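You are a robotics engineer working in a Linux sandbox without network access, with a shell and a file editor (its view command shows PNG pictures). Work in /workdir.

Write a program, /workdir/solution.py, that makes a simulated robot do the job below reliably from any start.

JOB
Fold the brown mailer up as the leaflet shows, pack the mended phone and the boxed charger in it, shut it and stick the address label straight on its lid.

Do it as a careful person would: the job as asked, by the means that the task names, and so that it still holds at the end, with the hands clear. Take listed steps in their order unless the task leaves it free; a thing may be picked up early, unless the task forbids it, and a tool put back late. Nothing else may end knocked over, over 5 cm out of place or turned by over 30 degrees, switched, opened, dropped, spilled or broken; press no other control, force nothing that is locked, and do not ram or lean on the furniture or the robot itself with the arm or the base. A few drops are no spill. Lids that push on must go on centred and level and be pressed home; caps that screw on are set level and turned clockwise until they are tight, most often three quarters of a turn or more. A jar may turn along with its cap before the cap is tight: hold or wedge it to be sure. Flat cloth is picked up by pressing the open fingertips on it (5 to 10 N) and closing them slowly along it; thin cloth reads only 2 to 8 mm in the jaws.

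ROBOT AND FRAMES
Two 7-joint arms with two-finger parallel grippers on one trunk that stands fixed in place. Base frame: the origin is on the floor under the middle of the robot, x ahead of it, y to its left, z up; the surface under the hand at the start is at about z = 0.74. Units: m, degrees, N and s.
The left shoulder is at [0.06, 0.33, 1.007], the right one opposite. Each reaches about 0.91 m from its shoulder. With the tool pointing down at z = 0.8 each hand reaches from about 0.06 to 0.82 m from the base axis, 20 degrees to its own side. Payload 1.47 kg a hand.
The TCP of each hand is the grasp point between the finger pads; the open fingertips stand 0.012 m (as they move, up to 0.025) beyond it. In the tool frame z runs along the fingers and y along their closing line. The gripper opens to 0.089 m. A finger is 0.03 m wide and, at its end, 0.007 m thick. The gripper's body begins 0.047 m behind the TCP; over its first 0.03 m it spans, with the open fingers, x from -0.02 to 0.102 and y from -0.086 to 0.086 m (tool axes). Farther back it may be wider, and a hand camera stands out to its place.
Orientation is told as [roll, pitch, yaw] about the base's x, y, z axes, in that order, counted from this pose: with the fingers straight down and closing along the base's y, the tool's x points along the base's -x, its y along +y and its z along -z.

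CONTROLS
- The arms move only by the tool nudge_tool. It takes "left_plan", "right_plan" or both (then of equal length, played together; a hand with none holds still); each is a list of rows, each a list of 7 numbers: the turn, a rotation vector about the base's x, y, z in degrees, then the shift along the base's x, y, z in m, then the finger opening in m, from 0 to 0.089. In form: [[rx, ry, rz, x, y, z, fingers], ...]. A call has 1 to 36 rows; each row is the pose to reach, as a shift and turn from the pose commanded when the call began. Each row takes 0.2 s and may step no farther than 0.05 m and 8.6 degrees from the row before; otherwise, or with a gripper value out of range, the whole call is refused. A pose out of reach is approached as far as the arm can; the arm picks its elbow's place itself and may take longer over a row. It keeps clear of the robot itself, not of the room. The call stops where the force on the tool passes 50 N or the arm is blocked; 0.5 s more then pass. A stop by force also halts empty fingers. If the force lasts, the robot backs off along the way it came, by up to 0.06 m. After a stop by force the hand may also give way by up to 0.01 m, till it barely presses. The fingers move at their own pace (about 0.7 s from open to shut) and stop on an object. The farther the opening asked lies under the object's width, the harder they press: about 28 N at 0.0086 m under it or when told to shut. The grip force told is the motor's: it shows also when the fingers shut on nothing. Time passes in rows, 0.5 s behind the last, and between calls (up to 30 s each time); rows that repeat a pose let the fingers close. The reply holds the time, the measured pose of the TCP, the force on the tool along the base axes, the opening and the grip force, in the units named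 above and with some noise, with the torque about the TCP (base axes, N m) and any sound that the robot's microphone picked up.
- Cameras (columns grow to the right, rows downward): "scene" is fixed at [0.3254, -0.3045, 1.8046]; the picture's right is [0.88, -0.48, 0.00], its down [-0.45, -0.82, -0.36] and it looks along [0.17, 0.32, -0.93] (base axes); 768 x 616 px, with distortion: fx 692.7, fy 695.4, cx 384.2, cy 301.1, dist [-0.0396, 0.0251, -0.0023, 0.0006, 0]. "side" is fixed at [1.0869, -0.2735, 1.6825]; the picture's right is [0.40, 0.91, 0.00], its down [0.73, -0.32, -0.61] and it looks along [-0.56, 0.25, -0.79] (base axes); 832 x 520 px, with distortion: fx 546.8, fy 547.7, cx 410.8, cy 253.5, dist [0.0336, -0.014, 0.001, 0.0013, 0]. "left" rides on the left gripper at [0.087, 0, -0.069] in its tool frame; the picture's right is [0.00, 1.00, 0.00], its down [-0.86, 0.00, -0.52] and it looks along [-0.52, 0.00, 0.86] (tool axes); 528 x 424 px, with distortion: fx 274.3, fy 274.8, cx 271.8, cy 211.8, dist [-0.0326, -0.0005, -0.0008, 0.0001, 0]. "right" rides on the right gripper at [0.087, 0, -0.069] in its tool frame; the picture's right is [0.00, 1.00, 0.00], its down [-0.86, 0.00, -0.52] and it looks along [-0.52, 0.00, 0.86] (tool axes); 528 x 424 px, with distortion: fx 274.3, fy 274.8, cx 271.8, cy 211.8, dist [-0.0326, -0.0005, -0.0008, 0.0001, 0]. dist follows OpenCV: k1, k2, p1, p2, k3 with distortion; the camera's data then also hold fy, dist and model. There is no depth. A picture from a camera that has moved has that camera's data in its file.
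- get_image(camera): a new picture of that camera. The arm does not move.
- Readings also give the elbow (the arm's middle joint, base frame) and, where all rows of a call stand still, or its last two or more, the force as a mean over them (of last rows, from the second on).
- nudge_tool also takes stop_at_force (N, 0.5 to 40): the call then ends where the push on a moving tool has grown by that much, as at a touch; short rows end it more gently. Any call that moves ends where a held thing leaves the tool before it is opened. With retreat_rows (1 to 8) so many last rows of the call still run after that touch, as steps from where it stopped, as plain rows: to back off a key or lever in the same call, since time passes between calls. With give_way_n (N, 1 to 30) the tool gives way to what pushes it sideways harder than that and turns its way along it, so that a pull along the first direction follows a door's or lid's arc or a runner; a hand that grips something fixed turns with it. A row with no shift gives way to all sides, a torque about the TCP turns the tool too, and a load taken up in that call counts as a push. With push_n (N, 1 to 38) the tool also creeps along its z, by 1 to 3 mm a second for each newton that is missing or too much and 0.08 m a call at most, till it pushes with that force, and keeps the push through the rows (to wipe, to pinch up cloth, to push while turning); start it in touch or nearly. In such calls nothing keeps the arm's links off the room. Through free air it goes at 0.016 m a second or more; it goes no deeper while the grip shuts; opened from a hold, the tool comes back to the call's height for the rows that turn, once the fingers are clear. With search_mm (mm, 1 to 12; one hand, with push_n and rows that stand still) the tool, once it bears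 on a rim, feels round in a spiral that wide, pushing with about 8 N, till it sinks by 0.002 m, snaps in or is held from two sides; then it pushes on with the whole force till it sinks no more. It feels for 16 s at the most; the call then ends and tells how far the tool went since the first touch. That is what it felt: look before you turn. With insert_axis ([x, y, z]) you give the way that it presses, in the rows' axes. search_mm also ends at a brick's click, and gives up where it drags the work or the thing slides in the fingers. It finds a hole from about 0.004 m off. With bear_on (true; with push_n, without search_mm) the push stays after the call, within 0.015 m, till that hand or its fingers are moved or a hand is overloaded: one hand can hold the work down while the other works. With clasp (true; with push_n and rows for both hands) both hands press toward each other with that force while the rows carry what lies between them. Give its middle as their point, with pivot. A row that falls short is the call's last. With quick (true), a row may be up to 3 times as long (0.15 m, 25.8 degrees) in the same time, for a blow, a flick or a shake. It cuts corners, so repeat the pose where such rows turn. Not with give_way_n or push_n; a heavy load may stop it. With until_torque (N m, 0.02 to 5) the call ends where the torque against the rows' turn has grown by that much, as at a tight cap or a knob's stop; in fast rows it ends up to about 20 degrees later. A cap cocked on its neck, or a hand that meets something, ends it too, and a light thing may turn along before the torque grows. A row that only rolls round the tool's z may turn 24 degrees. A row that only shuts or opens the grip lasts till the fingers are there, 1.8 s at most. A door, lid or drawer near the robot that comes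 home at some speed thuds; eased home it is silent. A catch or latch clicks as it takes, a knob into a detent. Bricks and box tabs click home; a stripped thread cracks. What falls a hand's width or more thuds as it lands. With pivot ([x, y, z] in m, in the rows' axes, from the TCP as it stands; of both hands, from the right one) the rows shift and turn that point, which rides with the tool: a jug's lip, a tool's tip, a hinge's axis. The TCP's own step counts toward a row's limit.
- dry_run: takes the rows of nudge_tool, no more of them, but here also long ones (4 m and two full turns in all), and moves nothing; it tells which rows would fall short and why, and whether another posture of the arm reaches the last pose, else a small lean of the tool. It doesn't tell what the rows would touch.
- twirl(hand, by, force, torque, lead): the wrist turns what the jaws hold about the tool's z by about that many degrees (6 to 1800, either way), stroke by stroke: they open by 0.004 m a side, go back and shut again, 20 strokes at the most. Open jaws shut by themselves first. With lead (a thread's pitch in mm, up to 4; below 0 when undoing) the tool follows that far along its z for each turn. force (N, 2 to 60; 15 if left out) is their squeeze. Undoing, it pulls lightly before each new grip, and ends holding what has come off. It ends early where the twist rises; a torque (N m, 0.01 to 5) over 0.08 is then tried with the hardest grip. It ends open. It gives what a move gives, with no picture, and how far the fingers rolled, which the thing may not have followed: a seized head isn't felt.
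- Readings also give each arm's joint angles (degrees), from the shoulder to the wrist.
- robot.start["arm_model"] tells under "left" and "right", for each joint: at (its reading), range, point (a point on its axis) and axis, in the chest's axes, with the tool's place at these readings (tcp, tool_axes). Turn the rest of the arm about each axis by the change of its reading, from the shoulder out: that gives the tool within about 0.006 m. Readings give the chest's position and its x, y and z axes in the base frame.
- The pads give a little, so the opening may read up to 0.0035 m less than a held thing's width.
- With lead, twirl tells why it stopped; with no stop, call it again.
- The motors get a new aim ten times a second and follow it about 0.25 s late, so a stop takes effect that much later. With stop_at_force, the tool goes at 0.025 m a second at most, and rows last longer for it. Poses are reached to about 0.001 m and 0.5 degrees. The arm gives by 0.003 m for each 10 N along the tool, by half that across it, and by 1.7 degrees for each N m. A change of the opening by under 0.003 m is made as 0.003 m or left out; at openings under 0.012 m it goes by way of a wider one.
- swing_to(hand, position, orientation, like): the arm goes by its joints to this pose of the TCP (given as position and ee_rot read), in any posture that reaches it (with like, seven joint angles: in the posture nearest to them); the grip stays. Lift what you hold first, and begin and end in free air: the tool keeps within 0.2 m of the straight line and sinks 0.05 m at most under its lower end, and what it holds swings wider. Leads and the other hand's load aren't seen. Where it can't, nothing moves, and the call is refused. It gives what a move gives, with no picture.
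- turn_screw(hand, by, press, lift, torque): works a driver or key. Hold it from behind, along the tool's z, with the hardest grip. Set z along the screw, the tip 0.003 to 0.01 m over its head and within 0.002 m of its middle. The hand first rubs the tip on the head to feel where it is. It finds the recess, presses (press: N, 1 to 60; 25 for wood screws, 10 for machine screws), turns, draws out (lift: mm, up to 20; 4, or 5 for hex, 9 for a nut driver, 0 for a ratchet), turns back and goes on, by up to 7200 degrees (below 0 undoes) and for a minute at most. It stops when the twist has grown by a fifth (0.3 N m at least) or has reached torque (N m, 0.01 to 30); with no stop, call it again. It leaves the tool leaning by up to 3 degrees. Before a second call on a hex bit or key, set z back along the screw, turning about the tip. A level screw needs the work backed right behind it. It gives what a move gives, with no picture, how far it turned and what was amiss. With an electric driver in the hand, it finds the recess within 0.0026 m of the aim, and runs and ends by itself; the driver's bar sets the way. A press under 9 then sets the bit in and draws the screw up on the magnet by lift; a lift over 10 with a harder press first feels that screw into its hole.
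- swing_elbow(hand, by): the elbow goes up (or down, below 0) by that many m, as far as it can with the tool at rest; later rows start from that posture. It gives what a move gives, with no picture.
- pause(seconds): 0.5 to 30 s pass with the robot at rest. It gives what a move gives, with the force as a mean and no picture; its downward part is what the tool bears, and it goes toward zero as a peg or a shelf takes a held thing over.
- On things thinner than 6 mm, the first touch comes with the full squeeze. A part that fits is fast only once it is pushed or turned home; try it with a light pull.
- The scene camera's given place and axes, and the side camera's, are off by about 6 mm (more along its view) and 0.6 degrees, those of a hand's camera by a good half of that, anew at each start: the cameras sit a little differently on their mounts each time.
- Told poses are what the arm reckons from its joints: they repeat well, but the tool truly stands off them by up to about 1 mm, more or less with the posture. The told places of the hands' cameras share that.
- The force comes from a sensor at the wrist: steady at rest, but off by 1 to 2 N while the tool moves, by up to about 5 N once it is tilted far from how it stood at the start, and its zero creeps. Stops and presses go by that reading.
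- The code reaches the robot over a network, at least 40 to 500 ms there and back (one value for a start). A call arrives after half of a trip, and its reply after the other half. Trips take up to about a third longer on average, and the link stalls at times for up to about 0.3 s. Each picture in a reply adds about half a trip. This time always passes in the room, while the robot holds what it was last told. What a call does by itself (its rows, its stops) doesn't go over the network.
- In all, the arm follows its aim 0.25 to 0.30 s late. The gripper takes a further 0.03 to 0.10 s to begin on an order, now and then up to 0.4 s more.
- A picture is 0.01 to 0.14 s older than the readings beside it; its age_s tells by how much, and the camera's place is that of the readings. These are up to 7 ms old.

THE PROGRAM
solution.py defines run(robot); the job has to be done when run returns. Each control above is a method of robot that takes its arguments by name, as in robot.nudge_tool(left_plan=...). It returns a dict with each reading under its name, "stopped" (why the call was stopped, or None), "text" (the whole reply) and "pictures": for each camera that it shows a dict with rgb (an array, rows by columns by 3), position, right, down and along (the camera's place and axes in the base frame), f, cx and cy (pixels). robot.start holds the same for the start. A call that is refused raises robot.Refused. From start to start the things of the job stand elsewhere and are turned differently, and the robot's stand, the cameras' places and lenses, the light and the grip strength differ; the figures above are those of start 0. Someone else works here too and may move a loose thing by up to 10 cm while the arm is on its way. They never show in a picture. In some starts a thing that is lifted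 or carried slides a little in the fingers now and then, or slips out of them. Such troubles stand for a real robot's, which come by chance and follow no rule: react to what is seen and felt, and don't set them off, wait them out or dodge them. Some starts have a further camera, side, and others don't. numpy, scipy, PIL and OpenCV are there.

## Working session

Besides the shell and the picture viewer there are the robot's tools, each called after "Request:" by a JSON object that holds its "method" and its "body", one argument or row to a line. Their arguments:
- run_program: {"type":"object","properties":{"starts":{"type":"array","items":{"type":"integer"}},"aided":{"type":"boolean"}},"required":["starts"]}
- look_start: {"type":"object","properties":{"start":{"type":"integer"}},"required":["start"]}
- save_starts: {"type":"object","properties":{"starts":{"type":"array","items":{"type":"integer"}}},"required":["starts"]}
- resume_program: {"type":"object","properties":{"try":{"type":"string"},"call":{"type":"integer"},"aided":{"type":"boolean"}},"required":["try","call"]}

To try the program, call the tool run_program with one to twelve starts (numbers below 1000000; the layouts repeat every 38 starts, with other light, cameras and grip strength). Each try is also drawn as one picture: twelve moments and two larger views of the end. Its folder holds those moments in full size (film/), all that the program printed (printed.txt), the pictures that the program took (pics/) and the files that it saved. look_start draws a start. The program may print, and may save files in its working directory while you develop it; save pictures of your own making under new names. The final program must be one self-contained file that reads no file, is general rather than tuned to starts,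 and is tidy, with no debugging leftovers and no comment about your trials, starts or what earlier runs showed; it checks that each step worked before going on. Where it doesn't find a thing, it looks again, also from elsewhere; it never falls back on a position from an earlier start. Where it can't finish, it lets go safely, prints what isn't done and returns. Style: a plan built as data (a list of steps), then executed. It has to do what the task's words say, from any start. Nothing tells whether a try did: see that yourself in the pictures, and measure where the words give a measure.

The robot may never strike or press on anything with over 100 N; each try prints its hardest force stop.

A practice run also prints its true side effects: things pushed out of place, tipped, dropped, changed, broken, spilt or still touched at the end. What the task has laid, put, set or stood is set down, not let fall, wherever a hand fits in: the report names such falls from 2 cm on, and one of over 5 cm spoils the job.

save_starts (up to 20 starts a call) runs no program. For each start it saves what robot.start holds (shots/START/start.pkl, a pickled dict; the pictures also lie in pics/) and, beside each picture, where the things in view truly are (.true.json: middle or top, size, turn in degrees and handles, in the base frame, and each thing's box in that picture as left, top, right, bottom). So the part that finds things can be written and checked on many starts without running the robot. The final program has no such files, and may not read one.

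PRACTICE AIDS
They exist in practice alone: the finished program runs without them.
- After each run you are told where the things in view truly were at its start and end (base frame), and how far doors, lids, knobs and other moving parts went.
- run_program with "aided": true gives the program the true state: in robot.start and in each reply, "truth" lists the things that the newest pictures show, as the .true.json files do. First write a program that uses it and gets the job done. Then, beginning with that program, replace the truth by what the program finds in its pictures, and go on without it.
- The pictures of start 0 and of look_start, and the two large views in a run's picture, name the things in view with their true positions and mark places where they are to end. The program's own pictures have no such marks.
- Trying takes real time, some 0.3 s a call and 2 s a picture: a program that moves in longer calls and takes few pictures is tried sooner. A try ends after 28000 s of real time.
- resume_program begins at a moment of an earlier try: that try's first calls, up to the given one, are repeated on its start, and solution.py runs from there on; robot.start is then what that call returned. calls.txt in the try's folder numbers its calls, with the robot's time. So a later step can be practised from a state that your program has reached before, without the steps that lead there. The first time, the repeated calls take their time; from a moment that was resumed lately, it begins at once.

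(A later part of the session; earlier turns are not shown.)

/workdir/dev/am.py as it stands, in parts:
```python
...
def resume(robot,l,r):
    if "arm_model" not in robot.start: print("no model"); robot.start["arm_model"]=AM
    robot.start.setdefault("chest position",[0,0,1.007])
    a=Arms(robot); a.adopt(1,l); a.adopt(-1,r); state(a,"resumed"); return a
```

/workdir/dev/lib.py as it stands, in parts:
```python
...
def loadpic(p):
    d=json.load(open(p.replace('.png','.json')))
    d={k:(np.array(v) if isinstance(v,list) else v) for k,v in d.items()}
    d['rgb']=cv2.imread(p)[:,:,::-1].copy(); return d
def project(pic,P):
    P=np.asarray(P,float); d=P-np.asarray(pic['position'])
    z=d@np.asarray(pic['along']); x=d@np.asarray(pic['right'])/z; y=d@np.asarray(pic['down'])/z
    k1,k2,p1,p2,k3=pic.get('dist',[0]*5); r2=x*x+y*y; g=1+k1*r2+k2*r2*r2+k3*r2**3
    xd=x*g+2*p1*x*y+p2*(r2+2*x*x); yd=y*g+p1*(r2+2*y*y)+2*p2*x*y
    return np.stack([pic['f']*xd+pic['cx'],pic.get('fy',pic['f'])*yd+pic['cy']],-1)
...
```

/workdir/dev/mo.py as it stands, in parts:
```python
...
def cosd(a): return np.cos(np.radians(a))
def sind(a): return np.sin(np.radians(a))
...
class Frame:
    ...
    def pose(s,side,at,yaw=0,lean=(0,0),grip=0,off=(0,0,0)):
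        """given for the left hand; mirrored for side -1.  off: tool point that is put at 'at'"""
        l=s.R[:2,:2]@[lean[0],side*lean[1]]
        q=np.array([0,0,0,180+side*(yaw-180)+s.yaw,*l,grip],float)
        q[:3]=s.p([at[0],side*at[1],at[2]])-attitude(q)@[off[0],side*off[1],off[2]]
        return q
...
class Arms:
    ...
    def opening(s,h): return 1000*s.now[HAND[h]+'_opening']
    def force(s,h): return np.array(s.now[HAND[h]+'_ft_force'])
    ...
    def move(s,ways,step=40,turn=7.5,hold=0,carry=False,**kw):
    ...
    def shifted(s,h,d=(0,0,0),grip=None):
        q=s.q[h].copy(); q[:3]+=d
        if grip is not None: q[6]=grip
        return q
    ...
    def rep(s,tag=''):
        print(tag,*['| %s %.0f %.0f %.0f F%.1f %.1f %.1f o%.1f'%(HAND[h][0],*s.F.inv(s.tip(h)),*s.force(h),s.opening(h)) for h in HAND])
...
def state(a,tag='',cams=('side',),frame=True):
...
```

```bash
cd /workdir; python3 - <<'E'
import cv2,glob,numpy as np
fs=sorted(glob.glob('runs/049_start5/pics/*right.png'))
cv2.imwrite('dev/m.png',np.hstack([cv2.resize(cv2.imread(f)[20:424,130:410],None,fx=2.3,fy=2.3,interpolation=cv2.INTER_CUBIC) for f in fs]))
E
python3 - <<'E'
import json,glob
T={}
for f in glob.glob('/workdir/shots/5/pics/*.true.json'):
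    for t in json.load(open(f))['things']: T[t['name']]=t
for k in T:
    if 'mailer' in k and 'right' not in k: print(k,{a:b for a,b in T[k].items() if a not in('name','box')})
E
```

```text
brown mailer {'centre': [0.543, 0.072, 0.741], 'size': [0.186, 0.103, 0.003], 'yaw': -89.0, 'tilt': 0, 'foot_top_z': [0.74, 0.743]}
brown mailer inside {'top': [0.547, 0.072, 0.743], 'size': [0.142, 0.076], 'yaw': -89.0}
brown mailer left front ear {'centre': [0.461, 0.183, 0.741], 'handles': [[0.464, 0.2, 0.741]], 'moves': 'turns', 'axis': [1.0, 0.01, 0.0], 'pivot': [0.459, 0.16, 0.741], 'now': -0.0, 'shut_open': [90.0, 0.0]}
brown mailer front wall {'centre': [0.461, 0.071, 0.741], 'moves': 'turns', 'axis': [-0.01, 1.0, 0.0], 'pivot': [0.491, 0.071, 0.741], 'now': 0.0, 'shut_open': [90.0, 0.0]}
brown mailer left outer wall {'centre': [0.541, 0.196, 0.741], 'moves': 'turns', 'axis': [1.0, 0.01, 0.0], 'pivot': [0.542, 0.165, 0.741], 'now': -0.0, 'shut_open': [90.0, 0.0]}
brown mailer left wall top {'centre': [0.541, 0.229, 0.741], 'moves': 'turns', 'axis': [1.0, 0.01, 0.0], 'pivot': [0.541, 0.226, 0.741], 'now': -0.0, 'shut_open': [90.0, 0.0]}
brown mailer left inner wall {'centre': [0.54, 0.262, 0.741], 'handles': [[0.54, 0.285, 0.741]], 'moves': 'turns', 'axis': [1.0, 0.01, 0.0], 'pivot': [0.541, 0.233, 0.741], 'now': -0.0, 'shut_open': [90.0, 0.0]}
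brown mailer left back ear {'centre': [0.622, 0.185, 0.741], 'handles': [[0.618, 0.202, 0.741]], 'moves': 'turns', 'axis': [1.0, 0.01, 0.0], 'pivot': [0.624, 0.162, 0.741], 'now': 0.0, 'shut_open': [90.0, 0.0]}
brown mailer back wall {'centre': [0.625, 0.073, 0.741], 'moves': 'turns', 'axis': [0.01, -1.0, 0.0], 'pivot': [0.594, 0.072, 0.741], 'now': -0.0, 'shut_open': [90.0, 0.0]}
brown mailer left lid wing {'centre': [0.704, 0.178, 0.741], 'handles': [[0.714, 0.2, 0.741]], 'moves': 'turns', 'axis': [1.0, 0.01, 0.0], 'pivot': [0.702, 0.155, 0.741], 'now': 0.0, 'shut_open': [90.0, 0.0]}
```

View /workdir/dev/m.png

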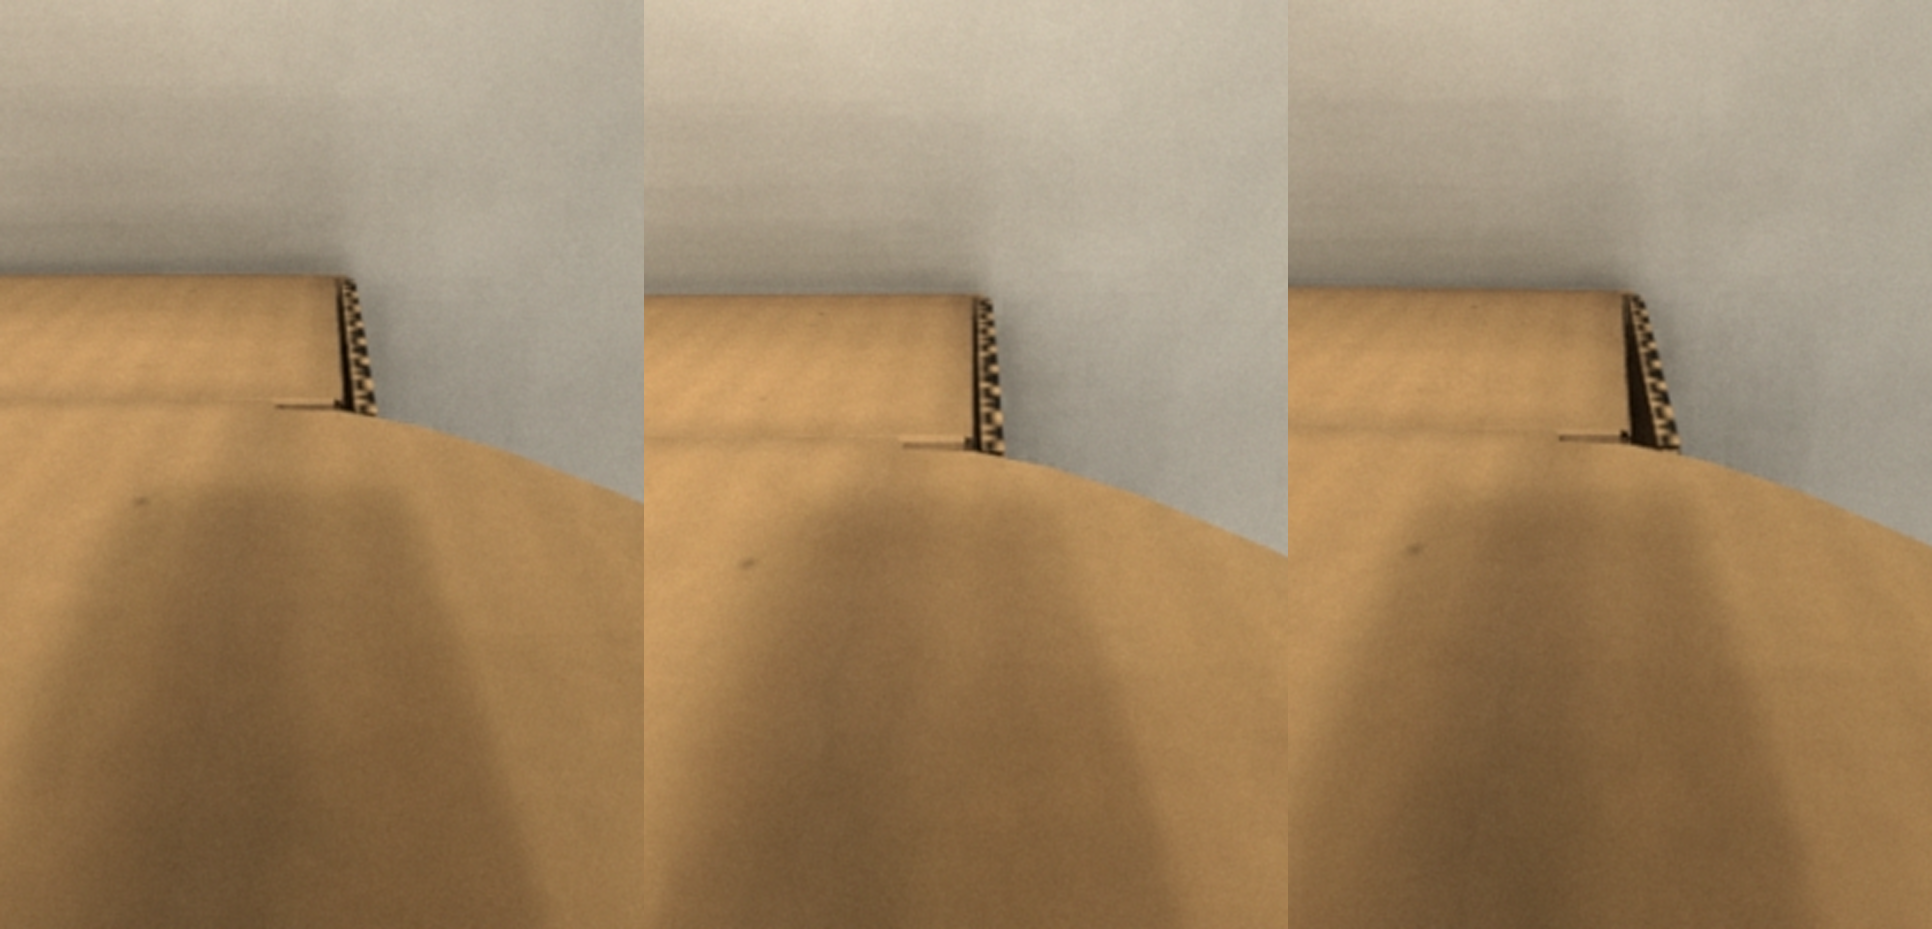

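```bash
cd /workdir; tail -19 runs/048_start5/calls.txt | head -10; cat > dev/x.py <<'E'
def run(robot):
    a=resume(robot,270,180); h=-1; F=a.F; U=6
    a.q[1][6]=16; a.q[h][6]=45
    both=('side','scene')
    def R(P,O):
        P,O=np.array(P,float),np.array(O,float); d=P-O
        return F.pose(h,(U,*(P+O)/2),180,(0,np.degrees(np.arctan2(d[1],-d[0]))),np.hypot(*d))
    top=lambda f,r=30:(93.3-r*sind(f),62.5+r*cosd(f))
    state(a,'before',both,frame=False)
    a.move({1:[a.shifted(1,(0,0,0),12.5)]},hold=6,push_n=26,bear_on=True,insert_axis=[0,0,-1]); a.rep('bear'); state(a,'square',both,frame=False)
    for way in ([R(top(60),(95,45)),R(top(90),(95,45))],[R(top(105),(95,41)),R(top(120),(95,39))],[R(top(135,31),(95,38)),R(top(148,29),(95,38))]):
        a.move({h:way},step=5,turn=5,hold=1); a.rep('roll'); state(a,'roll',frame=False)
    P=lambda z,g=0:F.pose(h,(U,90,z),180,(0,0),g)
    for g in (13,10,6):
        a.move({h:[P(37,g)]},hold=3); a.rep('pinch'); state(a,'pinched',frame=False)
    state(a,'end',both,frame=False)
E
dev/mk
```

```text
145 259.2 s get_image
146 262.5 s swing_to
147 263.9 s nudge_tool
148 266.6 s nudge_tool
149 266.7 s get_image
150 268.7 s nudge_tool
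151 268.7 s get_image
152 271.1 s nudge_tool
153 271.2 s get_image
154 273.1 s nudge_tool
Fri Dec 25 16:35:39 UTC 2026
```

Request:
{"method": "resume_program", "body": {
  "try": "048_start5",
  "call": 153,
  "aided": true
}}

```text
start 5: the program crashed; ended at 285 s after 13 calls; force stops 1, the hardest at 51 N; side effects: post box left front ear is still touched; post box flap is still touched; post box left back ear is still touched; post box right inner is still touched; picture: runs/050_start5/film.png
truly, at the start (base frame, m): brown mailer middle [0.543, 0.072, 0.741], turned -89.0 degrees; mended phone middle [0.687, -0.282, 0.754], turned 139.0 degrees; brown mailer inside top [0.547, 0.072, 0.743], turned -89.0 degrees; boxed charger middle [0.764, -0.194, 0.756], turned 139.0 degrees; address label middle [0.672, 0.381, 0.815], turned -55.0 degrees; brown mailer left front ear middle [0.461, 0.183, 0.741], turned to -0.0 degrees (shut 90.0, open 0.0); brown mailer front wall middle [0.461, 0.071, 0.741], turned to 0.0 degrees (shut 90.0, open 0.0); brown mailer left outer wall middle [0.541, 0.196, 0.741], turned to -0.0 degrees (shut 90.0, open 0.0); brown mailer left wall top middle [0.541, 0.229, 0.741], turned to -0.0 degrees (shut 90.0, open 0.0); brown mailer left inner wall middle [0.54, 0.262, 0.741], turned to -0.0 degrees (shut 90.0, open 0.0); brown mailer left back ear middle [0.622, 0.185, 0.741], turned to 0.0 degrees (shut 90.0, open 0.0); brown mailer right front ear middle [0.463, -0.042, 0.741], turned to -0.0 degrees (shut 90.0, open 0.0); brown mailer back wall middle [0.625, 0.073, 0.741], turned to -0.0 degrees (shut 90.0, open 0.0); brown mailer right outer wall middle [0.544, -0.052, 0.741], turned to -0.0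 degrees (shut 90.0, open 0.0); brown mailer right wall top middle [0.544, -0.086, 0.741], turned to -0.0 degrees (shut 90.0, open 0.0); brown mailer left lid wing middle [0.704, 0.178, 0.741], turned to 0.0 degrees (shut 90.0, open 0.0)
truly, at the end (base frame, m): brown mailer middle [0.462, -0.004, 0.741], turned -90.0 degrees; mended phone middle [0.687, -0.282, 0.754], turned 139.0 degrees; brown mailer inside top [0.466, -0.004, 0.743], turned -90.0 degrees; boxed charger middle [0.764, -0.194, 0.756], turned 139.0 degrees; address label middle [0.672, 0.381, 0.815], turned -55.0 degrees; brown mailer right wall top middle [0.462, -0.094, 0.804], turned to 70.9 degrees (shut 90.0, open 0.0); brown mailer right inner wall middle [0.462, -0.061, 0.805], turned to 18.7 degrees (shut 90.0, open 0.0); brown mailer left front ear middle [0.434, 0.08, 0.77], turned to 105.5 degrees (shut 90.0, open 0.0); brown mailer left back ear middle [0.494, 0.083, 0.772], turned to 99.2 degrees (shut 90.0, open 0.0); brown mailer right outer wall middle [0.462, -0.097, 0.772], turned to 89.7 degrees (shut 90.0, open 0.0); brown mailer right lid wing middle [0.522, -0.108, 0.852], turned to 1.0 degrees (shut 90.0, open 0.0); brown mailer right back ear middle [0.493, -0.094, 0.772], turned to 89.4 degrees (shut 90.0, open 0.0); brown mailer left outer wall middle [0.462, 0.116, 0.757], turned to 29.4 degrees (shut 90.0, open 0.0); brown mailer right front ear middle [0.434, -0.094, 0.77], turned to 89.5 degrees (shut 90.0, open 0.0); brown mailer left wall top middle [0.462, 0.146, 0.773], turned to 0.2 degrees (shut 90.0, open 0.0); brown mailer left lid wing middle [0.523, 0.101, 0.852], turned to -1.5 degrees (shut 90.0, open 0.0)
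truly, parts that move: brown mailer left front ear turns from 90 (shut) to 0 (open) degrees: -0 at the start, -0 to 105.5 on the way, 105.5 at the end; brown mailer front wall turns from 90 (shut) to 0 (open) degrees: 0 at the start, 0 to 91.3 on the way, 91.3 at the end; brown mailer left outer wall turns from 90 (shut) to 0 (open) degrees: -0 at the start, -0 to 29.4 on the way, 29.4 at the end; brown mailer left wall top turns from 90 (shut) to 0 (open) degrees: -0 at the start, -0 to 0.2 on the way, 0.2 at the end; brown mailer left inner wall turns from 90 (shut) to 0 (open) degrees: -0 at the start, -0 to -0 on the way, -0 at the end; brown mailer left back ear turns from 90 (shut) to 0 (open) degrees: 0 at the start, 0 to 99.2 on the way, 99.2 at the end; brown mailer right front ear turns from 90 (shut) to 0 (open) degrees: -0 at the start, -0 to 90 on the way, 89.5 at the end; brown mailer back wall turns from 90 (shut) to 0 (open) degrees: -0 at the start, -0 to 87.8 on the way, 87.7 at the end
## resumed [0.459, -0.004, 0.741] -91.0 0 lfe=98 rfe=90 lbe=92 rbe=90 lo=29 ro=90 rt=70 ri=23
## before [0.459, -0.004, 0.741] -91.0 0 lfe=98 rfe=90 lbe=92 rbe=90 lo=29 ro=90 rt=70 ri=23
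bear | l -1 80 41 F-2.4 0.7 24.4 o12.3 | r 7 -79 55 F0.6 -0.8 3.1 o36.4
## square [0.459, -0.004, 0.741] -91.0 0 lfe=103 rfe=90 lbe=97 rbe=90 lo=29 ro=90 rt=72 ri=21
roll | l -1 80 41 F-2.7 0.7 26.1 o12.3 | r 7 -80 55 F-2.0 -2.1 5.4 o36.4
## roll [0.459, -0.004, 0.741] -91.0 0 lfe=104 rfe=90 lbe=97 rbe=90 lo=29 ro=90 rt=71 ri=22
roll | l -1 80 41 F-1.1 0.1 24.7 o12.3 | r 7 -79 59 F-12.1 -5.2 31.1 o31.8
## roll [0.46, -0.004, 0.741] -91.0 0 lfe=104 rfe=90 lbe=97 rbe=90 lo=29 ro=90 rt=71 ri=22
roll | l -0 80 41 F-0.2 -1.4 25.6 o12.3 | r 10 -77 65 F-12.9 -1.3 47.1 o23.4
## roll [0.461, -0.004, 0.741] -90.0 0 lfe=104 rfe=90 lbe=98 rbe=90 lo=29 ro=90 rt=70 ri=23
  stopped: stopped in row 1 (right hand): the force on the tool passed its limit at 51 N (the readings are from after the stop); the commanded pose is now the measured one
Traceback (most recent call last):
  File "solution.py", line 302, in run
    a.move({h:[P(37,g)]},hold=3); a.rep('pinch'); state(a,'pinched',frame=False)
    ~~~~~~^^^^^^^^^^^^^^^^^^^^^^
  File "solution.py", line 76, in move
    if 'blocked' in why or 'limit' in why: raise RuntimeError(why)
                                           ^^^^^^^^^^^^^^^^^^^^^^^
RuntimeError: stopped in row 1 (right hand): the force on the tool passed its limit at 51 N (the readings are from after the stop); the commanded pose is now the measured one
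```

```bash
cd /workdir; cat > dev/x.py <<'E'
def run(robot):
    a=resume(robot,270,180); h=-1; F=a.F; U=6
    a.q[1][6]=16; a.q[h][6]=36
    both=('side','right')
    def bear(q,tag):
        a.move({1:[q]},step=1,turn=2,hold=4,push_n=26,bear_on=True,insert_axis=[0,0,-1]); a.rep(tag); state(a,tag,both,frame=False); print('   ',{k:round(v,1) for k,v in a.A.items() if k in('F','B','rt','ri','ro','lid')})
    a.q[h][6]=a.opening(h)
    bear(a.shifted(1,(-3,0,0)),'shift -3')
    bear(a.shifted(1,(-3,0,0)),'shift -6')
    bear(a.shifted(1,(4,0,0)),'shift -2')
    q=a.q[1].copy(); q[4]+=5; bear(q,'lean 5')
    q=a.q[1].copy(); q[4]+=5; bear(q,'lean 10')
    bear(a.shifted(1,(-3,0,0)),'shift -3')
E
dev/mk
```

```text
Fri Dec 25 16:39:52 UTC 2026
```

Request:
{"method": "resume_program", "body": {
  "try": "048_start5",
  "call": 153,
  "aided": true
}}

```text
start 5: the program ran to its end; ended at 284 s after 19 calls; force stops 0; side effects: post box left front ear is still touched; post box right side is still touched; post box right inner is still touched; post box lid is still touched; post box left back ear is still touched; picture: runs/051_start5/film.png
truly, at the start (base frame, m): brown mailer middle [0.543, 0.072, 0.741], turned -89.0 degrees; mended phone middle [0.687, -0.282, 0.754], turned 139.0 degrees; brown mailer inside top [0.547, 0.072, 0.743], turned -89.0 degrees; boxed charger middle [0.764, -0.194, 0.756], turned 139.0 degrees; address label middle [0.672, 0.381, 0.815], turned -55.0 degrees; brown mailer left front ear middle [0.461, 0.183, 0.741], turned to -0.0 degrees (shut 90.0, open 0.0); brown mailer front wall middle [0.461, 0.071, 0.741], turned to 0.0 degrees (shut 90.0, open 0.0); brown mailer left outer wall middle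 [0.541, 0.196, 0.741], turned to -0.0 degrees (shut 90.0, open 0.0); brown mailer left wall top middle [0.541, 0.229, 0.741], turned to -0.0 degrees (shut 90.0, open 0.0); brown mailer left inner wall middle [0.54, 0.262, 0.741], turned to -0.0 degrees (shut 90.0, open 0.0); brown mailer left back ear middle [0.622, 0.185, 0.741], turned to 0.0 degrees (shut 90.0, open 0.0); brown mailer right front ear middle [0.463, -0.042, 0.741], turned to -0.0 degrees (shut 90.0, open 0.0); brown mailer back wall middle [0.625, 0.073, 0.741], turned to -0.0 degrees (shut 90.0, open 0.0); brown mailer right outer wall middle [0.544, -0.052, 0.741], turned to -0.0 degrees (shut 90.0, open 0.0); brown mailer right wall top middle [0.544, -0.086, 0.741], turned to -0.0 degrees (shut 90.0, open 0.0); brown mailer left lid wing middle [0.704, 0.178, 0.741], turned to 0.0 degrees (shut 90.0, open 0.0)
truly, at the end (base frame, m): brown mailer middle [0.459, -0.004, 0.741], turned -91.0 degrees; mended phone middle [0.687, -0.282, 0.754], turned 139.0 degrees; brown mailer inside top [0.463, -0.004, 0.743], turned -91.0 degrees; boxed charger middle [0.764, -0.194, 0.756], turned 139.0 degrees; address label middle [0.672, 0.381, 0.815], turned -55.0 degrees; brown mailer right inner wall middle [0.458, -0.061, 0.803], turned to 18.7 degrees (shut 90.0, open 0.0); brown mailer right outer wall middle [0.457, -0.098, 0.772], turned to 89.8 degrees (shut 90.0, open 0.0); brown mailer left front ear middle [0.432, 0.081, 0.771], turned to 102.9 degrees (shut 90.0, open 0.0); brown mailer left back ear middle [0.49, 0.082, 0.77], turned to 96.5 degrees (shut 90.0, open 0.0); brown mailer right back ear middle [0.486, -0.095, 0.77], turned to 89.5 degrees (shut 90.0, open 0.0); brown mailer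 right front ear middle [0.428, -0.093, 0.771], turned to 89.5 degrees (shut 90.0, open 0.0); brown mailer left outer wall middle [0.463, 0.116, 0.756], turned to 29.2 degrees (shut 90.0, open 0.0); brown mailer right lid wing middle [0.522, -0.11, 0.85], turned to 1.0 degrees (shut 90.0, open 0.0); brown mailer left wall top middle [0.463, 0.145, 0.773], turned to 0.2 degrees (shut 90.0, open 0.0); brown mailer left lid wing middle [0.528, 0.098, 0.85], turned to -1.4 degrees (shut 90.0, open 0.0); brown mailer left inner wall middle [0.464, 0.174, 0.789], turned to -0.0 degrees (shut 90.0, open 0.0)
truly, parts that move: brown mailer left front ear turns from 90 (shut) to 0 (open) degrees: -0 at the start, -0 to 102.9 on the way, 102.9 at the end; brown mailer front wall turns from 90 (shut) to 0 (open) degrees: 0 at the start, 0 to 0 on the way, 0 at the end; brown mailer left outer wall turns from 90 (shut) to 0 (open) degrees: -0 at the start, -0 to 29.2 on the way, 29.2 at the end; brown mailer left wall top turns from 90 (shut) to 0 (open) degrees: -0 at the start, -0 to 0.2 on the way, 0.2 at the end; brown mailer left inner wall turns from 90 (shut) to 0 (open) degrees: -0 at the start, -0 to -0 on the way, -0 at the end; brown mailer left back ear turns from 90 (shut) to 0 (open) degrees: 0 at the start, 0 to 96.5 on the way, 96.5 at the end; brown mailer right front ear turns from 90 (shut) to 0 (open) degrees: -0 at the start, -0 to 89.6 on the way, 89.5 at the end; brown mailer back wall turns from 90 (shut) to 0 (open) degrees: -0 at the start, -0 to -0 on the way, -0 at the end
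## resumed [0.459, -0.004, 0.741] -91.0 0 lfe=98 rfe=90 lbe=92 rbe=90 lo=29 ro=90 ri=23
shift -3 | l -1 84 41 F2.4 4.7 25.4 o17.1 | r 7 -78 55 F-0.5 -2.0 2.9 o36.4
## shift -3 [0.459, -0.004, 0.741] -91.0 0 lfe=98 rfe=90 lbe=92 rbe=90 lo=29 ro=90 ri=23
    {'ro': 89.9, 'ri': 22.7}
shift -6 | l -5 81 41 F1.0 1.9 25.9 o17.8 | r 7 -78 55 F0.4 -0.5 2.6 o36.4
## shift -6 [0.459, -0.004, 0.741] -91.0 0 lfe=101 rfe=90 lbe=95 rbe=90 lo=29 ro=90 rt=73 ri=20
    {'ro': 89.9, 'rt': 73.1, 'ri': 20.0}
shift -2 | l -5 81 40 F-5.7 1.8 26.5 o17.8 | r 7 -79 55 F0.8 -0.5 2.3 o36.4
## shift -2 [0.459, -0.004, 0.741] -91.0 0 lfe=102 rfe=90 lbe=96 rbe=90 lo=29 ro=90 ri=20
    {'ro': 89.8, 'ri': 19.5}
lean 5 | l -6 80 41 F-8.5 0.5 25.7 o16.8 | r 7 -78 55 F0.7 -0.4 2.4 o36.4
## lean 5 [0.459, -0.004, 0.741] -91.0 0 lfe=103 rfe=90 lbe=96 rbe=90 lo=29 ro=90 ri=19
    {'ro': 89.8, 'ri': 19.1}
lean 10 | l -5 80 42 F-7.6 1.1 27.2 o16.8 | r 7 -78 55 F0.6 -0.6 2.3 o36.4
## lean 10 [0.459, -0.004, 0.741] -91.0 0 lfe=103 rfe=90 lbe=96 rbe=90 lo=29 ro=90 ri=19
    {'ro': 89.8, 'ri': 18.7}
shift -3 | l -5 80 41 F-2.4 0.1 24.7 o16.8 | r 7 -78 55 F0.1 -0.5 2.3 o36.4
## shift -3 [0.459, -0.004, 0.741] -91.0 0 lfe=103 rfe=90 lbe=96 rbe=90 lo=29 ro=90 ri=19
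    {'ro': 89.8, 'ri': 18.7}
```

```bash
cd /workdir; cat > dev/x.py <<'E'
def run(robot):
    a=resume(robot,270,180); h=-1; F=a.F; U=6
    a.q[1][6]=16; a.q[h][6]=a.opening(h)
    def st(tag):
        a.rep(tag); state(a,'',('side','scene'),frame=False); print('   ',{k:round(v,1) for k,v in a.A.items() if k in('F','B','rt','ri','ro','lid')},[a.T.get('brown mailer right %s ear'%k,{}).get('centre') for k in('front','back')])
    def R(P,O):
        P,O=np.array(P,float),np.array(O,float); d=P-O
        return F.pose(h,(U,*(P+O)/2),180,(0,np.degrees(np.arctan2(d[1],-d[0]))),np.hypot(*d))
    a.move({h:[R((72,67),(95,43)),R((82,67),(95,41))]},step=4,turn=4,hold=1); st('over')
    a.move({h:[R((82,61),(95,37))]},step=2,hold=2); st('press 61')
    a.move({h:[R((82,54),(95,30))]},step=2,hold=2); st('press 54')
    a.move({h:[R((82,46),(95,22))]},step=2,hold=2); st('press 46')
    a.move({h:[R((82,66),(95,42))]},step=4,hold=2); st('eased')
E
dev/mk
```

```text
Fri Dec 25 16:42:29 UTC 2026
```

Request:
{"method": "resume_program", "body": {
  "try": "048_start5",
  "call": 153,
  "aided": true
}}

```text
start 5: the program ran to its end; ended at 288 s after 20 calls; force stops 0; side effects: post box left back ear is still touched; post box right side is still touched; post box right inner is still touched; post box left front ear is still touched; post box lid is still touched; picture: runs/052_start5/film.png
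truly, at the start (base frame, m): brown mailer middle [0.543, 0.072, 0.741], turned -89.0 degrees; mended phone middle [0.687, -0.282, 0.754], turned 139.0 degrees; brown mailer inside top [0.547, 0.072, 0.743], turned -89.0 degrees; boxed charger middle [0.764, -0.194, 0.756], turned 139.0 degrees; address label middle [0.672, 0.381, 0.815], turned -55.0 degrees; brown mailer left front ear middle [0.461, 0.183, 0.741], turned to -0.0 degrees (shut 90.0, open 0.0); brown mailer front wall middle [0.461, 0.071, 0.741], turned to 0.0 degrees (shut 90.0, open 0.0); brown mailer left outer wall middle [0.541, 0.196, 0.741], turned to -0.0 degrees (shut 90.0, open 0.0); brown mailer left wall top middle [0.541, 0.229, 0.741], turned to -0.0 degrees (shut 90.0, open 0.0); brown mailer left inner wall middle [0.54, 0.262, 0.741], turned to -0.0 degrees (shut 90.0, open 0.0); brown mailer left back ear middle [0.622, 0.185, 0.741], turned to 0.0 degrees (shut 90.0, open 0.0); brown mailer right front ear middle [0.463, -0.042, 0.741], turned to -0.0 degrees (shut 90.0, open 0.0); brown mailer back wall middle [0.625, 0.073, 0.741], turned to -0.0 degrees (shut 90.0, open 0.0); brown mailer right outer wall middle [0.544, -0.052, 0.741], turned to -0.0 degrees (shut 90.0, open 0.0); brown mailer right wall top middle [0.544, -0.086, 0.741], turned to -0.0 degrees (shut 90.0, open 0.0); brown mailer left lid wing middle [0.704, 0.178, 0.741], turned to 0.0 degrees (shut 90.0, open 0.0)
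truly, at the end (base frame, m): brown mailer middle [0.459, -0.004, 0.741], turned -92.0 degrees; mended phone middle [0.687, -0.282, 0.754], turned 139.0 degrees; brown mailer inside top [0.463, -0.005, 0.743], turned -92.0 degrees; boxed charger middle [0.764, -0.194, 0.756], turned 139.0 degrees; address label middle [0.672, 0.381, 0.815], turned -55.0 degrees; brown mailer right wall top middle [0.457, -0.095, 0.804], turned to 73.0 degrees (shut 90.0, open 0.0); brown mailer right outer wall middle [0.457, -0.098, 0.772], turned to 89.3 degrees (shut 90.0, open 0.0); brown mailer left front ear middle [0.433, 0.083, 0.77], turned to 98.2 degrees (shut 90.0, open 0.0); brown mailer right back ear middle [0.487, -0.095, 0.771], turned to 89.4 degrees (shut 90.0, open 0.0); brown mailer left back ear middle [0.492, 0.084, 0.771], turned to 92.1 degrees (shut 90.0, open 0.0); brown mailer right inner wall middle [0.458, -0.063, 0.809], turned to 9.5 degrees (shut 90.0, open 0.0); brown mailer right front ear middle [0.429, -0.094, 0.77], turned to 89.4 degrees (shut 90.0, open 0.0); brown mailer left outer wall middle [0.462, 0.116, 0.756], turned to 29.2 degrees (shut 90.0, open 0.0); brown mailer right lid wing middle [0.514, -0.11, 0.852], turned to 1.0 degrees (shut 90.0, open 0.0); brown mailer left wall top middle [0.463, 0.145, 0.773], turned to 0.2 degrees (shut 90.0, open 0.0); brown mailer left lid wing middle [0.52, 0.098, 0.852], turned to -1.5 degrees (shut 90.0, open 0.0)
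truly, parts that move: brown mailer left front ear turns from 90 (shut) to 0 (open) degrees: -0 at the start, -0 to 98.2 on the way, 98.2 at the end; brown mailer front wall turns from 90 (shut) to 0 (open) degrees: 0 at the start, 0 to 0 on the way, 0 at the end; brown mailer left outer wall turns from 90 (shut) to 0 (open) degrees: -0 at the start, -0 to 29.2 on the way, 29.2 at the end; brown mailer left wall top turns from 90 (shut) to 0 (open) degrees: -0 at the start, -0 to 0.2 on the way, 0.2 at the end; brown mailer left inner wall turns from 90 (shut) to 0 (open) degrees: -0 at the start, -0 to -0 on the way, -0 at the end; brown mailer left back ear turns from 90 (shut) to 0 (open) degrees: 0 at the start, 0 to 92.2 on the way, 92.1 at the end; brown mailer right front ear turns from 90 (shut) to 0 (open) degrees: -0 at the start, -0 to 89.6 on the way, 89.4 at the end; brown mailer back wall turns from 90 (shut) to 0 (open) degrees: -0 at the start, -0 to -0 on the way, -0 at the end
## resumed [0.459, -0.004, 0.741] -91.0 0 lfe=98 rfe=90 lbe=92 rbe=90 lo=29 ro=90 ri=23
over | l -1 84 41 F-2.0 5.0 25.7 o17.1 | r 5 -87 55 F-0.5 -0.4 5.2 o29.7
    {'ro': 90.1, 'rt': 61.0, 'ri': 12.3} [[0.429, -0.094, 0.77], [0.487, -0.095, 0.771]]
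press 61 | l -1 84 41 F-1.9 4.7 25.4 o17.1 | r 6 -88 52 F-1.9 -1.8 10.6 o29.0
    {'ro': 89.6, 'rt': 73.2, 'ri': 16.5} [[0.429, -0.094, 0.77], [0.487, -0.095, 0.771]]
press 54 | l -1 84 41 F-1.4 4.6 25.1 o17.5 | r 7 -88 46 F-2.3 -3.1 14.4 o30.1
    {'ro': 89.0, 'rt': 98.8, 'ri': 18.0} [[0.429, -0.094, 0.77], [0.487, -0.095, 0.771]]
press 46 | l -1 83 41 F-0.9 4.3 24.7 o17.5 | r 7 -87 45 F-6.5 -4.6 28.5 o32.5
    {'ro': 89.2, 'rt': 98.5, 'ri': 21.7} [[0.429, -0.094, 0.77], [0.488, -0.095, 0.771]]
eased | l -0 83 41 F-1.5 4.5 25.3 o17.1 | r 6 -89 54 F-0.3 -1.6 2.5 o27.3
    {'ro': 89.3, 'rt': 73.0, 'ri': 9.5} [[0.429, -0.094, 0.77], [0.487, -0.095, 0.771]]
```

```bash
cd /workdir; ls runs/050_start5/pics/*.png | tr '\n' ' '; python3 - <<'E'
import sys,cv2,glob,numpy as np
sys.path.insert(0,'dev')
from lib import *
ims=[]
for f in sorted(glob.glob('runs/050_start5/pics/*side.png'))[-3:]+sorted(glob.glob('runs/048_start5/pics/*side.png'))[-5:-2]:
    p=loadpic(f); im=p['rgb'][:,:,::-1]; c=project(p,[0.46,-0.06,0.84]).astype(int); x,y=c[0]-80,c[1]-70
    im=cv2.resize(im[y:y+125,x:x+160],(640,500),interpolation=cv2.INTER_CUBIC); cv2.putText(im,f[5:8]+f.split('/')[-1],(5,20),0,0.6,(0,255,255),2); ims.append(im)
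cv2.imwrite('dev/m.png',np.vstack([np.hstack(ims[:3]),np.hstack(ims[3:])]))
E
```

```text
runs/050_start5/pics/189_side.png runs/050_start5/pics/190_side.png runs/050_start5/pics/191_side.png runs/050_start5/pics/192_scene.png runs/050_start5/pics/194_side.png runs/050_start5/pics/195_scene.png runs/050_start5/pics/197_side.png runs/050_start5/pics/199_side.png runs/050_start5/pics/201_side.png 
```

View /workdir/dev/m.png

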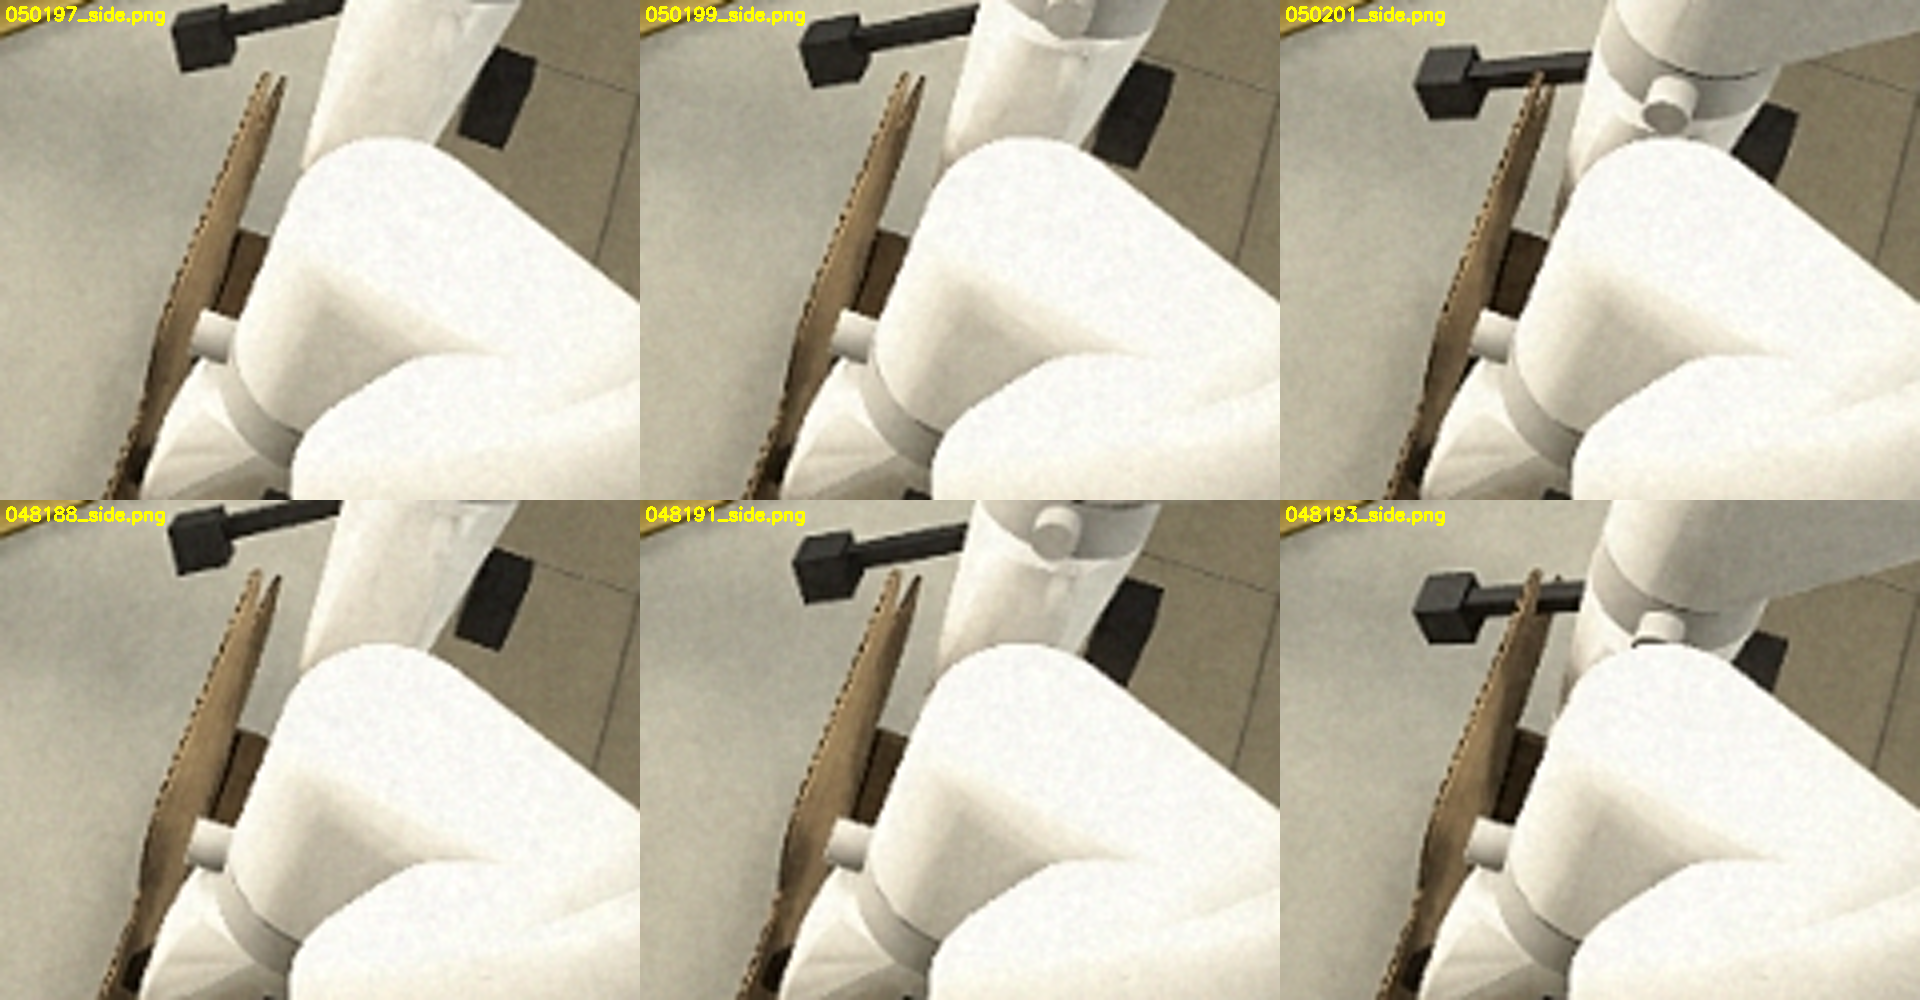

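```bash
cd /workdir; cat > dev/x.py <<'E'
def run(robot):
    a=resume(robot,270,180); h=-1; F=a.F; U=6
    a.q[1][6]=16; a.q[h][6]=45
    def st(tag):
        a.rep(tag); state(a,'',('side','left'),frame=False); print('   ',{k:round(v,1) for k,v in a.A.items() if k in('F','B','rt','ri','ro','lid','rbe','rfe')})
    def R(P,O):
        P,O=np.array(P,float),np.array(O,float); d=P-O
        return F.pose(h,(U,*(P+O)/2),180,(0,np.degrees(np.arctan2(d[1],-d[0]))),np.hypot(*d))
    top=lambda f,r=30:(93.3-r*sind(f),62.5+r*cosd(f))
    st('before')
    a.move({1:[a.shifted(1,(0,0,0),12.5)]},hold=6,push_n=26,bear_on=True,insert_axis=[0,0,-1]); st('bear')
    for way in ([R(top(60),(95,45)),R(top(90),(95,45))],[R(top(105),(95,41)),R(top(120),(95,39))],[R(top(135,31),(95,38)),R(top(148,29),(95,38))]):
        a.move({h:way},step=5,turn=5,hold=1); st('roll')
        if a.force(h)[2]>15: return
    P=lambda z,g=0:F.pose(h,(U,90,z),180,(0,0),g)
    for g in (13,6):
        a.move({h:[P(37,g)]},hold=3); st('pinch')
E
dev/mk
```

```text
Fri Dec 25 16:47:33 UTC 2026
```

Request:
{"method": "resume_program", "body": {
  "try": "048_start5",
  "call": 151,
  "aided": true
}}

```text
start 5: the program ran to its end; ended at 282 s after 13 calls; force stops 0; side effects: post box left front ear is still touched; post box left back ear is still touched; post box right side is still touched; post box right inner is still touched; post box lid is still touched; picture: runs/053_start5/film.png
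truly, at the start (base frame, m): brown mailer middle [0.543, 0.072, 0.741], turned -89.0 degrees; mended phone middle [0.687, -0.282, 0.754], turned 139.0 degrees; brown mailer inside top [0.547, 0.072, 0.743], turned -89.0 degrees; boxed charger middle [0.764, -0.194, 0.756], turned 139.0 degrees; address label middle [0.672, 0.381, 0.815], turned -55.0 degrees; brown mailer left front ear middle [0.461, 0.183, 0.741], turned to -0.0 degrees (shut 90.0, open 0.0); brown mailer front wall middle [0.461, 0.071, 0.741], turned to 0.0 degrees (shut 90.0, open 0.0); brown mailer left outer wall middle [0.541, 0.196, 0.741], turned to -0.0 degrees (shut 90.0, open 0.0); brown mailer left wall top middle [0.541, 0.229, 0.741], turned to -0.0 degrees (shut 90.0, open 0.0); brown mailer left inner wall middle [0.54, 0.262, 0.741], turned to -0.0 degrees (shut 90.0, open 0.0); brown mailer left back ear middle [0.622, 0.185, 0.741], turned to 0.0 degrees (shut 90.0, open 0.0); brown mailer right front ear middle [0.463, -0.042, 0.741], turned to -0.0 degrees (shut 90.0, open 0.0); brown mailer back wall middle [0.625, 0.073, 0.741], turned to -0.0 degrees (shut 90.0, open 0.0); brown mailer right outer wall middle [0.544, -0.052, 0.741], turned to -0.0 degrees (shut 90.0, open 0.0); brown mailer right wall top middle [0.544, -0.086, 0.741], turned to -0.0 degrees (shut 90.0, open 0.0); brown mailer left lid wing middle [0.704, 0.178, 0.741], turned to 0.0 degrees (shut 90.0, open 0.0)
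truly, at the end (base frame, m): brown mailer middle [0.46, -0.004, 0.741], turned -91.0 degrees; mended phone middle [0.687, -0.282, 0.754], turned 139.0 degrees; boxed charger middle [0.764, -0.194, 0.756], turned 139.0 degrees; address label middle [0.672, 0.381, 0.815], turned -55.0 degrees; brown mailer right inner wall middle [0.458, -0.061, 0.804], turned to 19.6 degrees (shut 90.0, open 0.0); brown mailer left front ear middle [0.433, 0.081, 0.77], turned to 104.6 degrees (shut 90.0, open 0.0); brown mailer left back ear middle [0.491, 0.082, 0.771], turned to 98.0 degrees (shut 90.0, open 0.0); brown mailer right outer wall middle [0.458, -0.097, 0.772], turned to 89.5 degrees (shut 90.0, open 0.0); brown mailer right back ear middle [0.488, -0.094, 0.771], turned to 89.4 degrees (shut 90.0, open 0.0); brown mailer right lid wing middle [0.513, -0.109, 0.852], turned to 1.1 degrees (shut 90.0, open 0.0); brown mailer right front ear middle [0.43, -0.093, 0.769], turned to 89.5 degrees (shut 90.0, open 0.0); brown mailer left outer wall middle [0.462, 0.116, 0.756], turned to 29.3 degrees (shut 90.0, open 0.0); brown mailer left wall top middle [0.463, 0.146, 0.773], turned to 0.2 degrees (shut 90.0, open 0.0); brown mailer left lid wing middle [0.518, 0.099, 0.852], turned to -1.5 degrees (shut 90.0, open 0.0); brown mailer front wall middle [0.409, -0.003, 0.772], turned to 92.6 degrees (shut 90.0, open 0.0); brown mailer left inner wall middle [0.463, 0.175, 0.789], turned to -0.0 degrees (shut 90.0, open 0.0)
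truly, parts that move: brown mailer left front ear turns from 90 (shut) to 0 (open) degrees: -0 at the start, -0 to 104.6 on the way, 104.6 at the end; brown mailer front wall turns from 90 (shut) to 0 (open) degrees: 0 at the start, 0 to 92.6 on the way, 92.6 at the end; brown mailer left outer wall turns from 90 (shut) to 0 (open) degrees: -0 at the start, -0 to 29.3 on the way, 29.3 at the end; brown mailer left wall top turns from 90 (shut) to 0 (open) degrees: -0 at the start, -0 to 0.2 on the way, 0.2 at the end; brown mailer left inner wall turns from 90 (shut) to 0 (open) degrees: -0 at the start, -0 to -0 on the way, -0 at the end; brown mailer left back ear turns from 90 (shut) to 0 (open) degrees: 0 at the start, 0 to 98 on the way, 98 at the end; brown mailer right front ear turns from 90 (shut) to 0 (open) degrees: -0 at the start, -0 to 90 on the way, 89.5 at the end; brown mailer back wall turns from 90 (shut) to 0 (open) degrees: -0 at the start, -0 to 87.8 on the way, 87.7 at the end
## resumed [0.459, -0.004, 0.741] -91.0 0 lfe=98 rfe=90 lbe=92 rbe=90 lo=29 ro=90 rt=23 ri=12
before | l -1 84 41 F-2.8 5.5 26.1 o17.1 | r 7 -90 67 F0.9 -3.3 1.4 o44.8
    {'rfe': 90.0, 'rbe': 90.1, 'ro': 90.4, 'rt': 22.9, 'ri': 12.4}
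bear | l -1 80 41 F-1.8 0.6 24.4 o12.3 | r 7 -90 67 F0.8 -2.9 1.2 o44.8
    {'rfe': 90.0, 'rbe': 90.1, 'ro': 90.4, 'rt': 23.7, 'ri': 11.8}
roll | l -1 80 41 F-2.6 0.4 26.2 o12.3 | r 6 -78 55 F0.0 0.7 3.8 o37.1
    {'rfe': 89.5, 'rbe': 89.4, 'ro': 89.4, 'rt': 72.5, 'ri': 20.0}
roll | l -1 80 41 F-1.1 -0.2 25.0 o12.3 | r 7 -78 58 F-10.0 -3.6 27.9 o33.6
    {'rfe': 89.5, 'rbe': 89.4, 'ro': 89.5, 'rt': 72.9, 'ri': 19.6}
```

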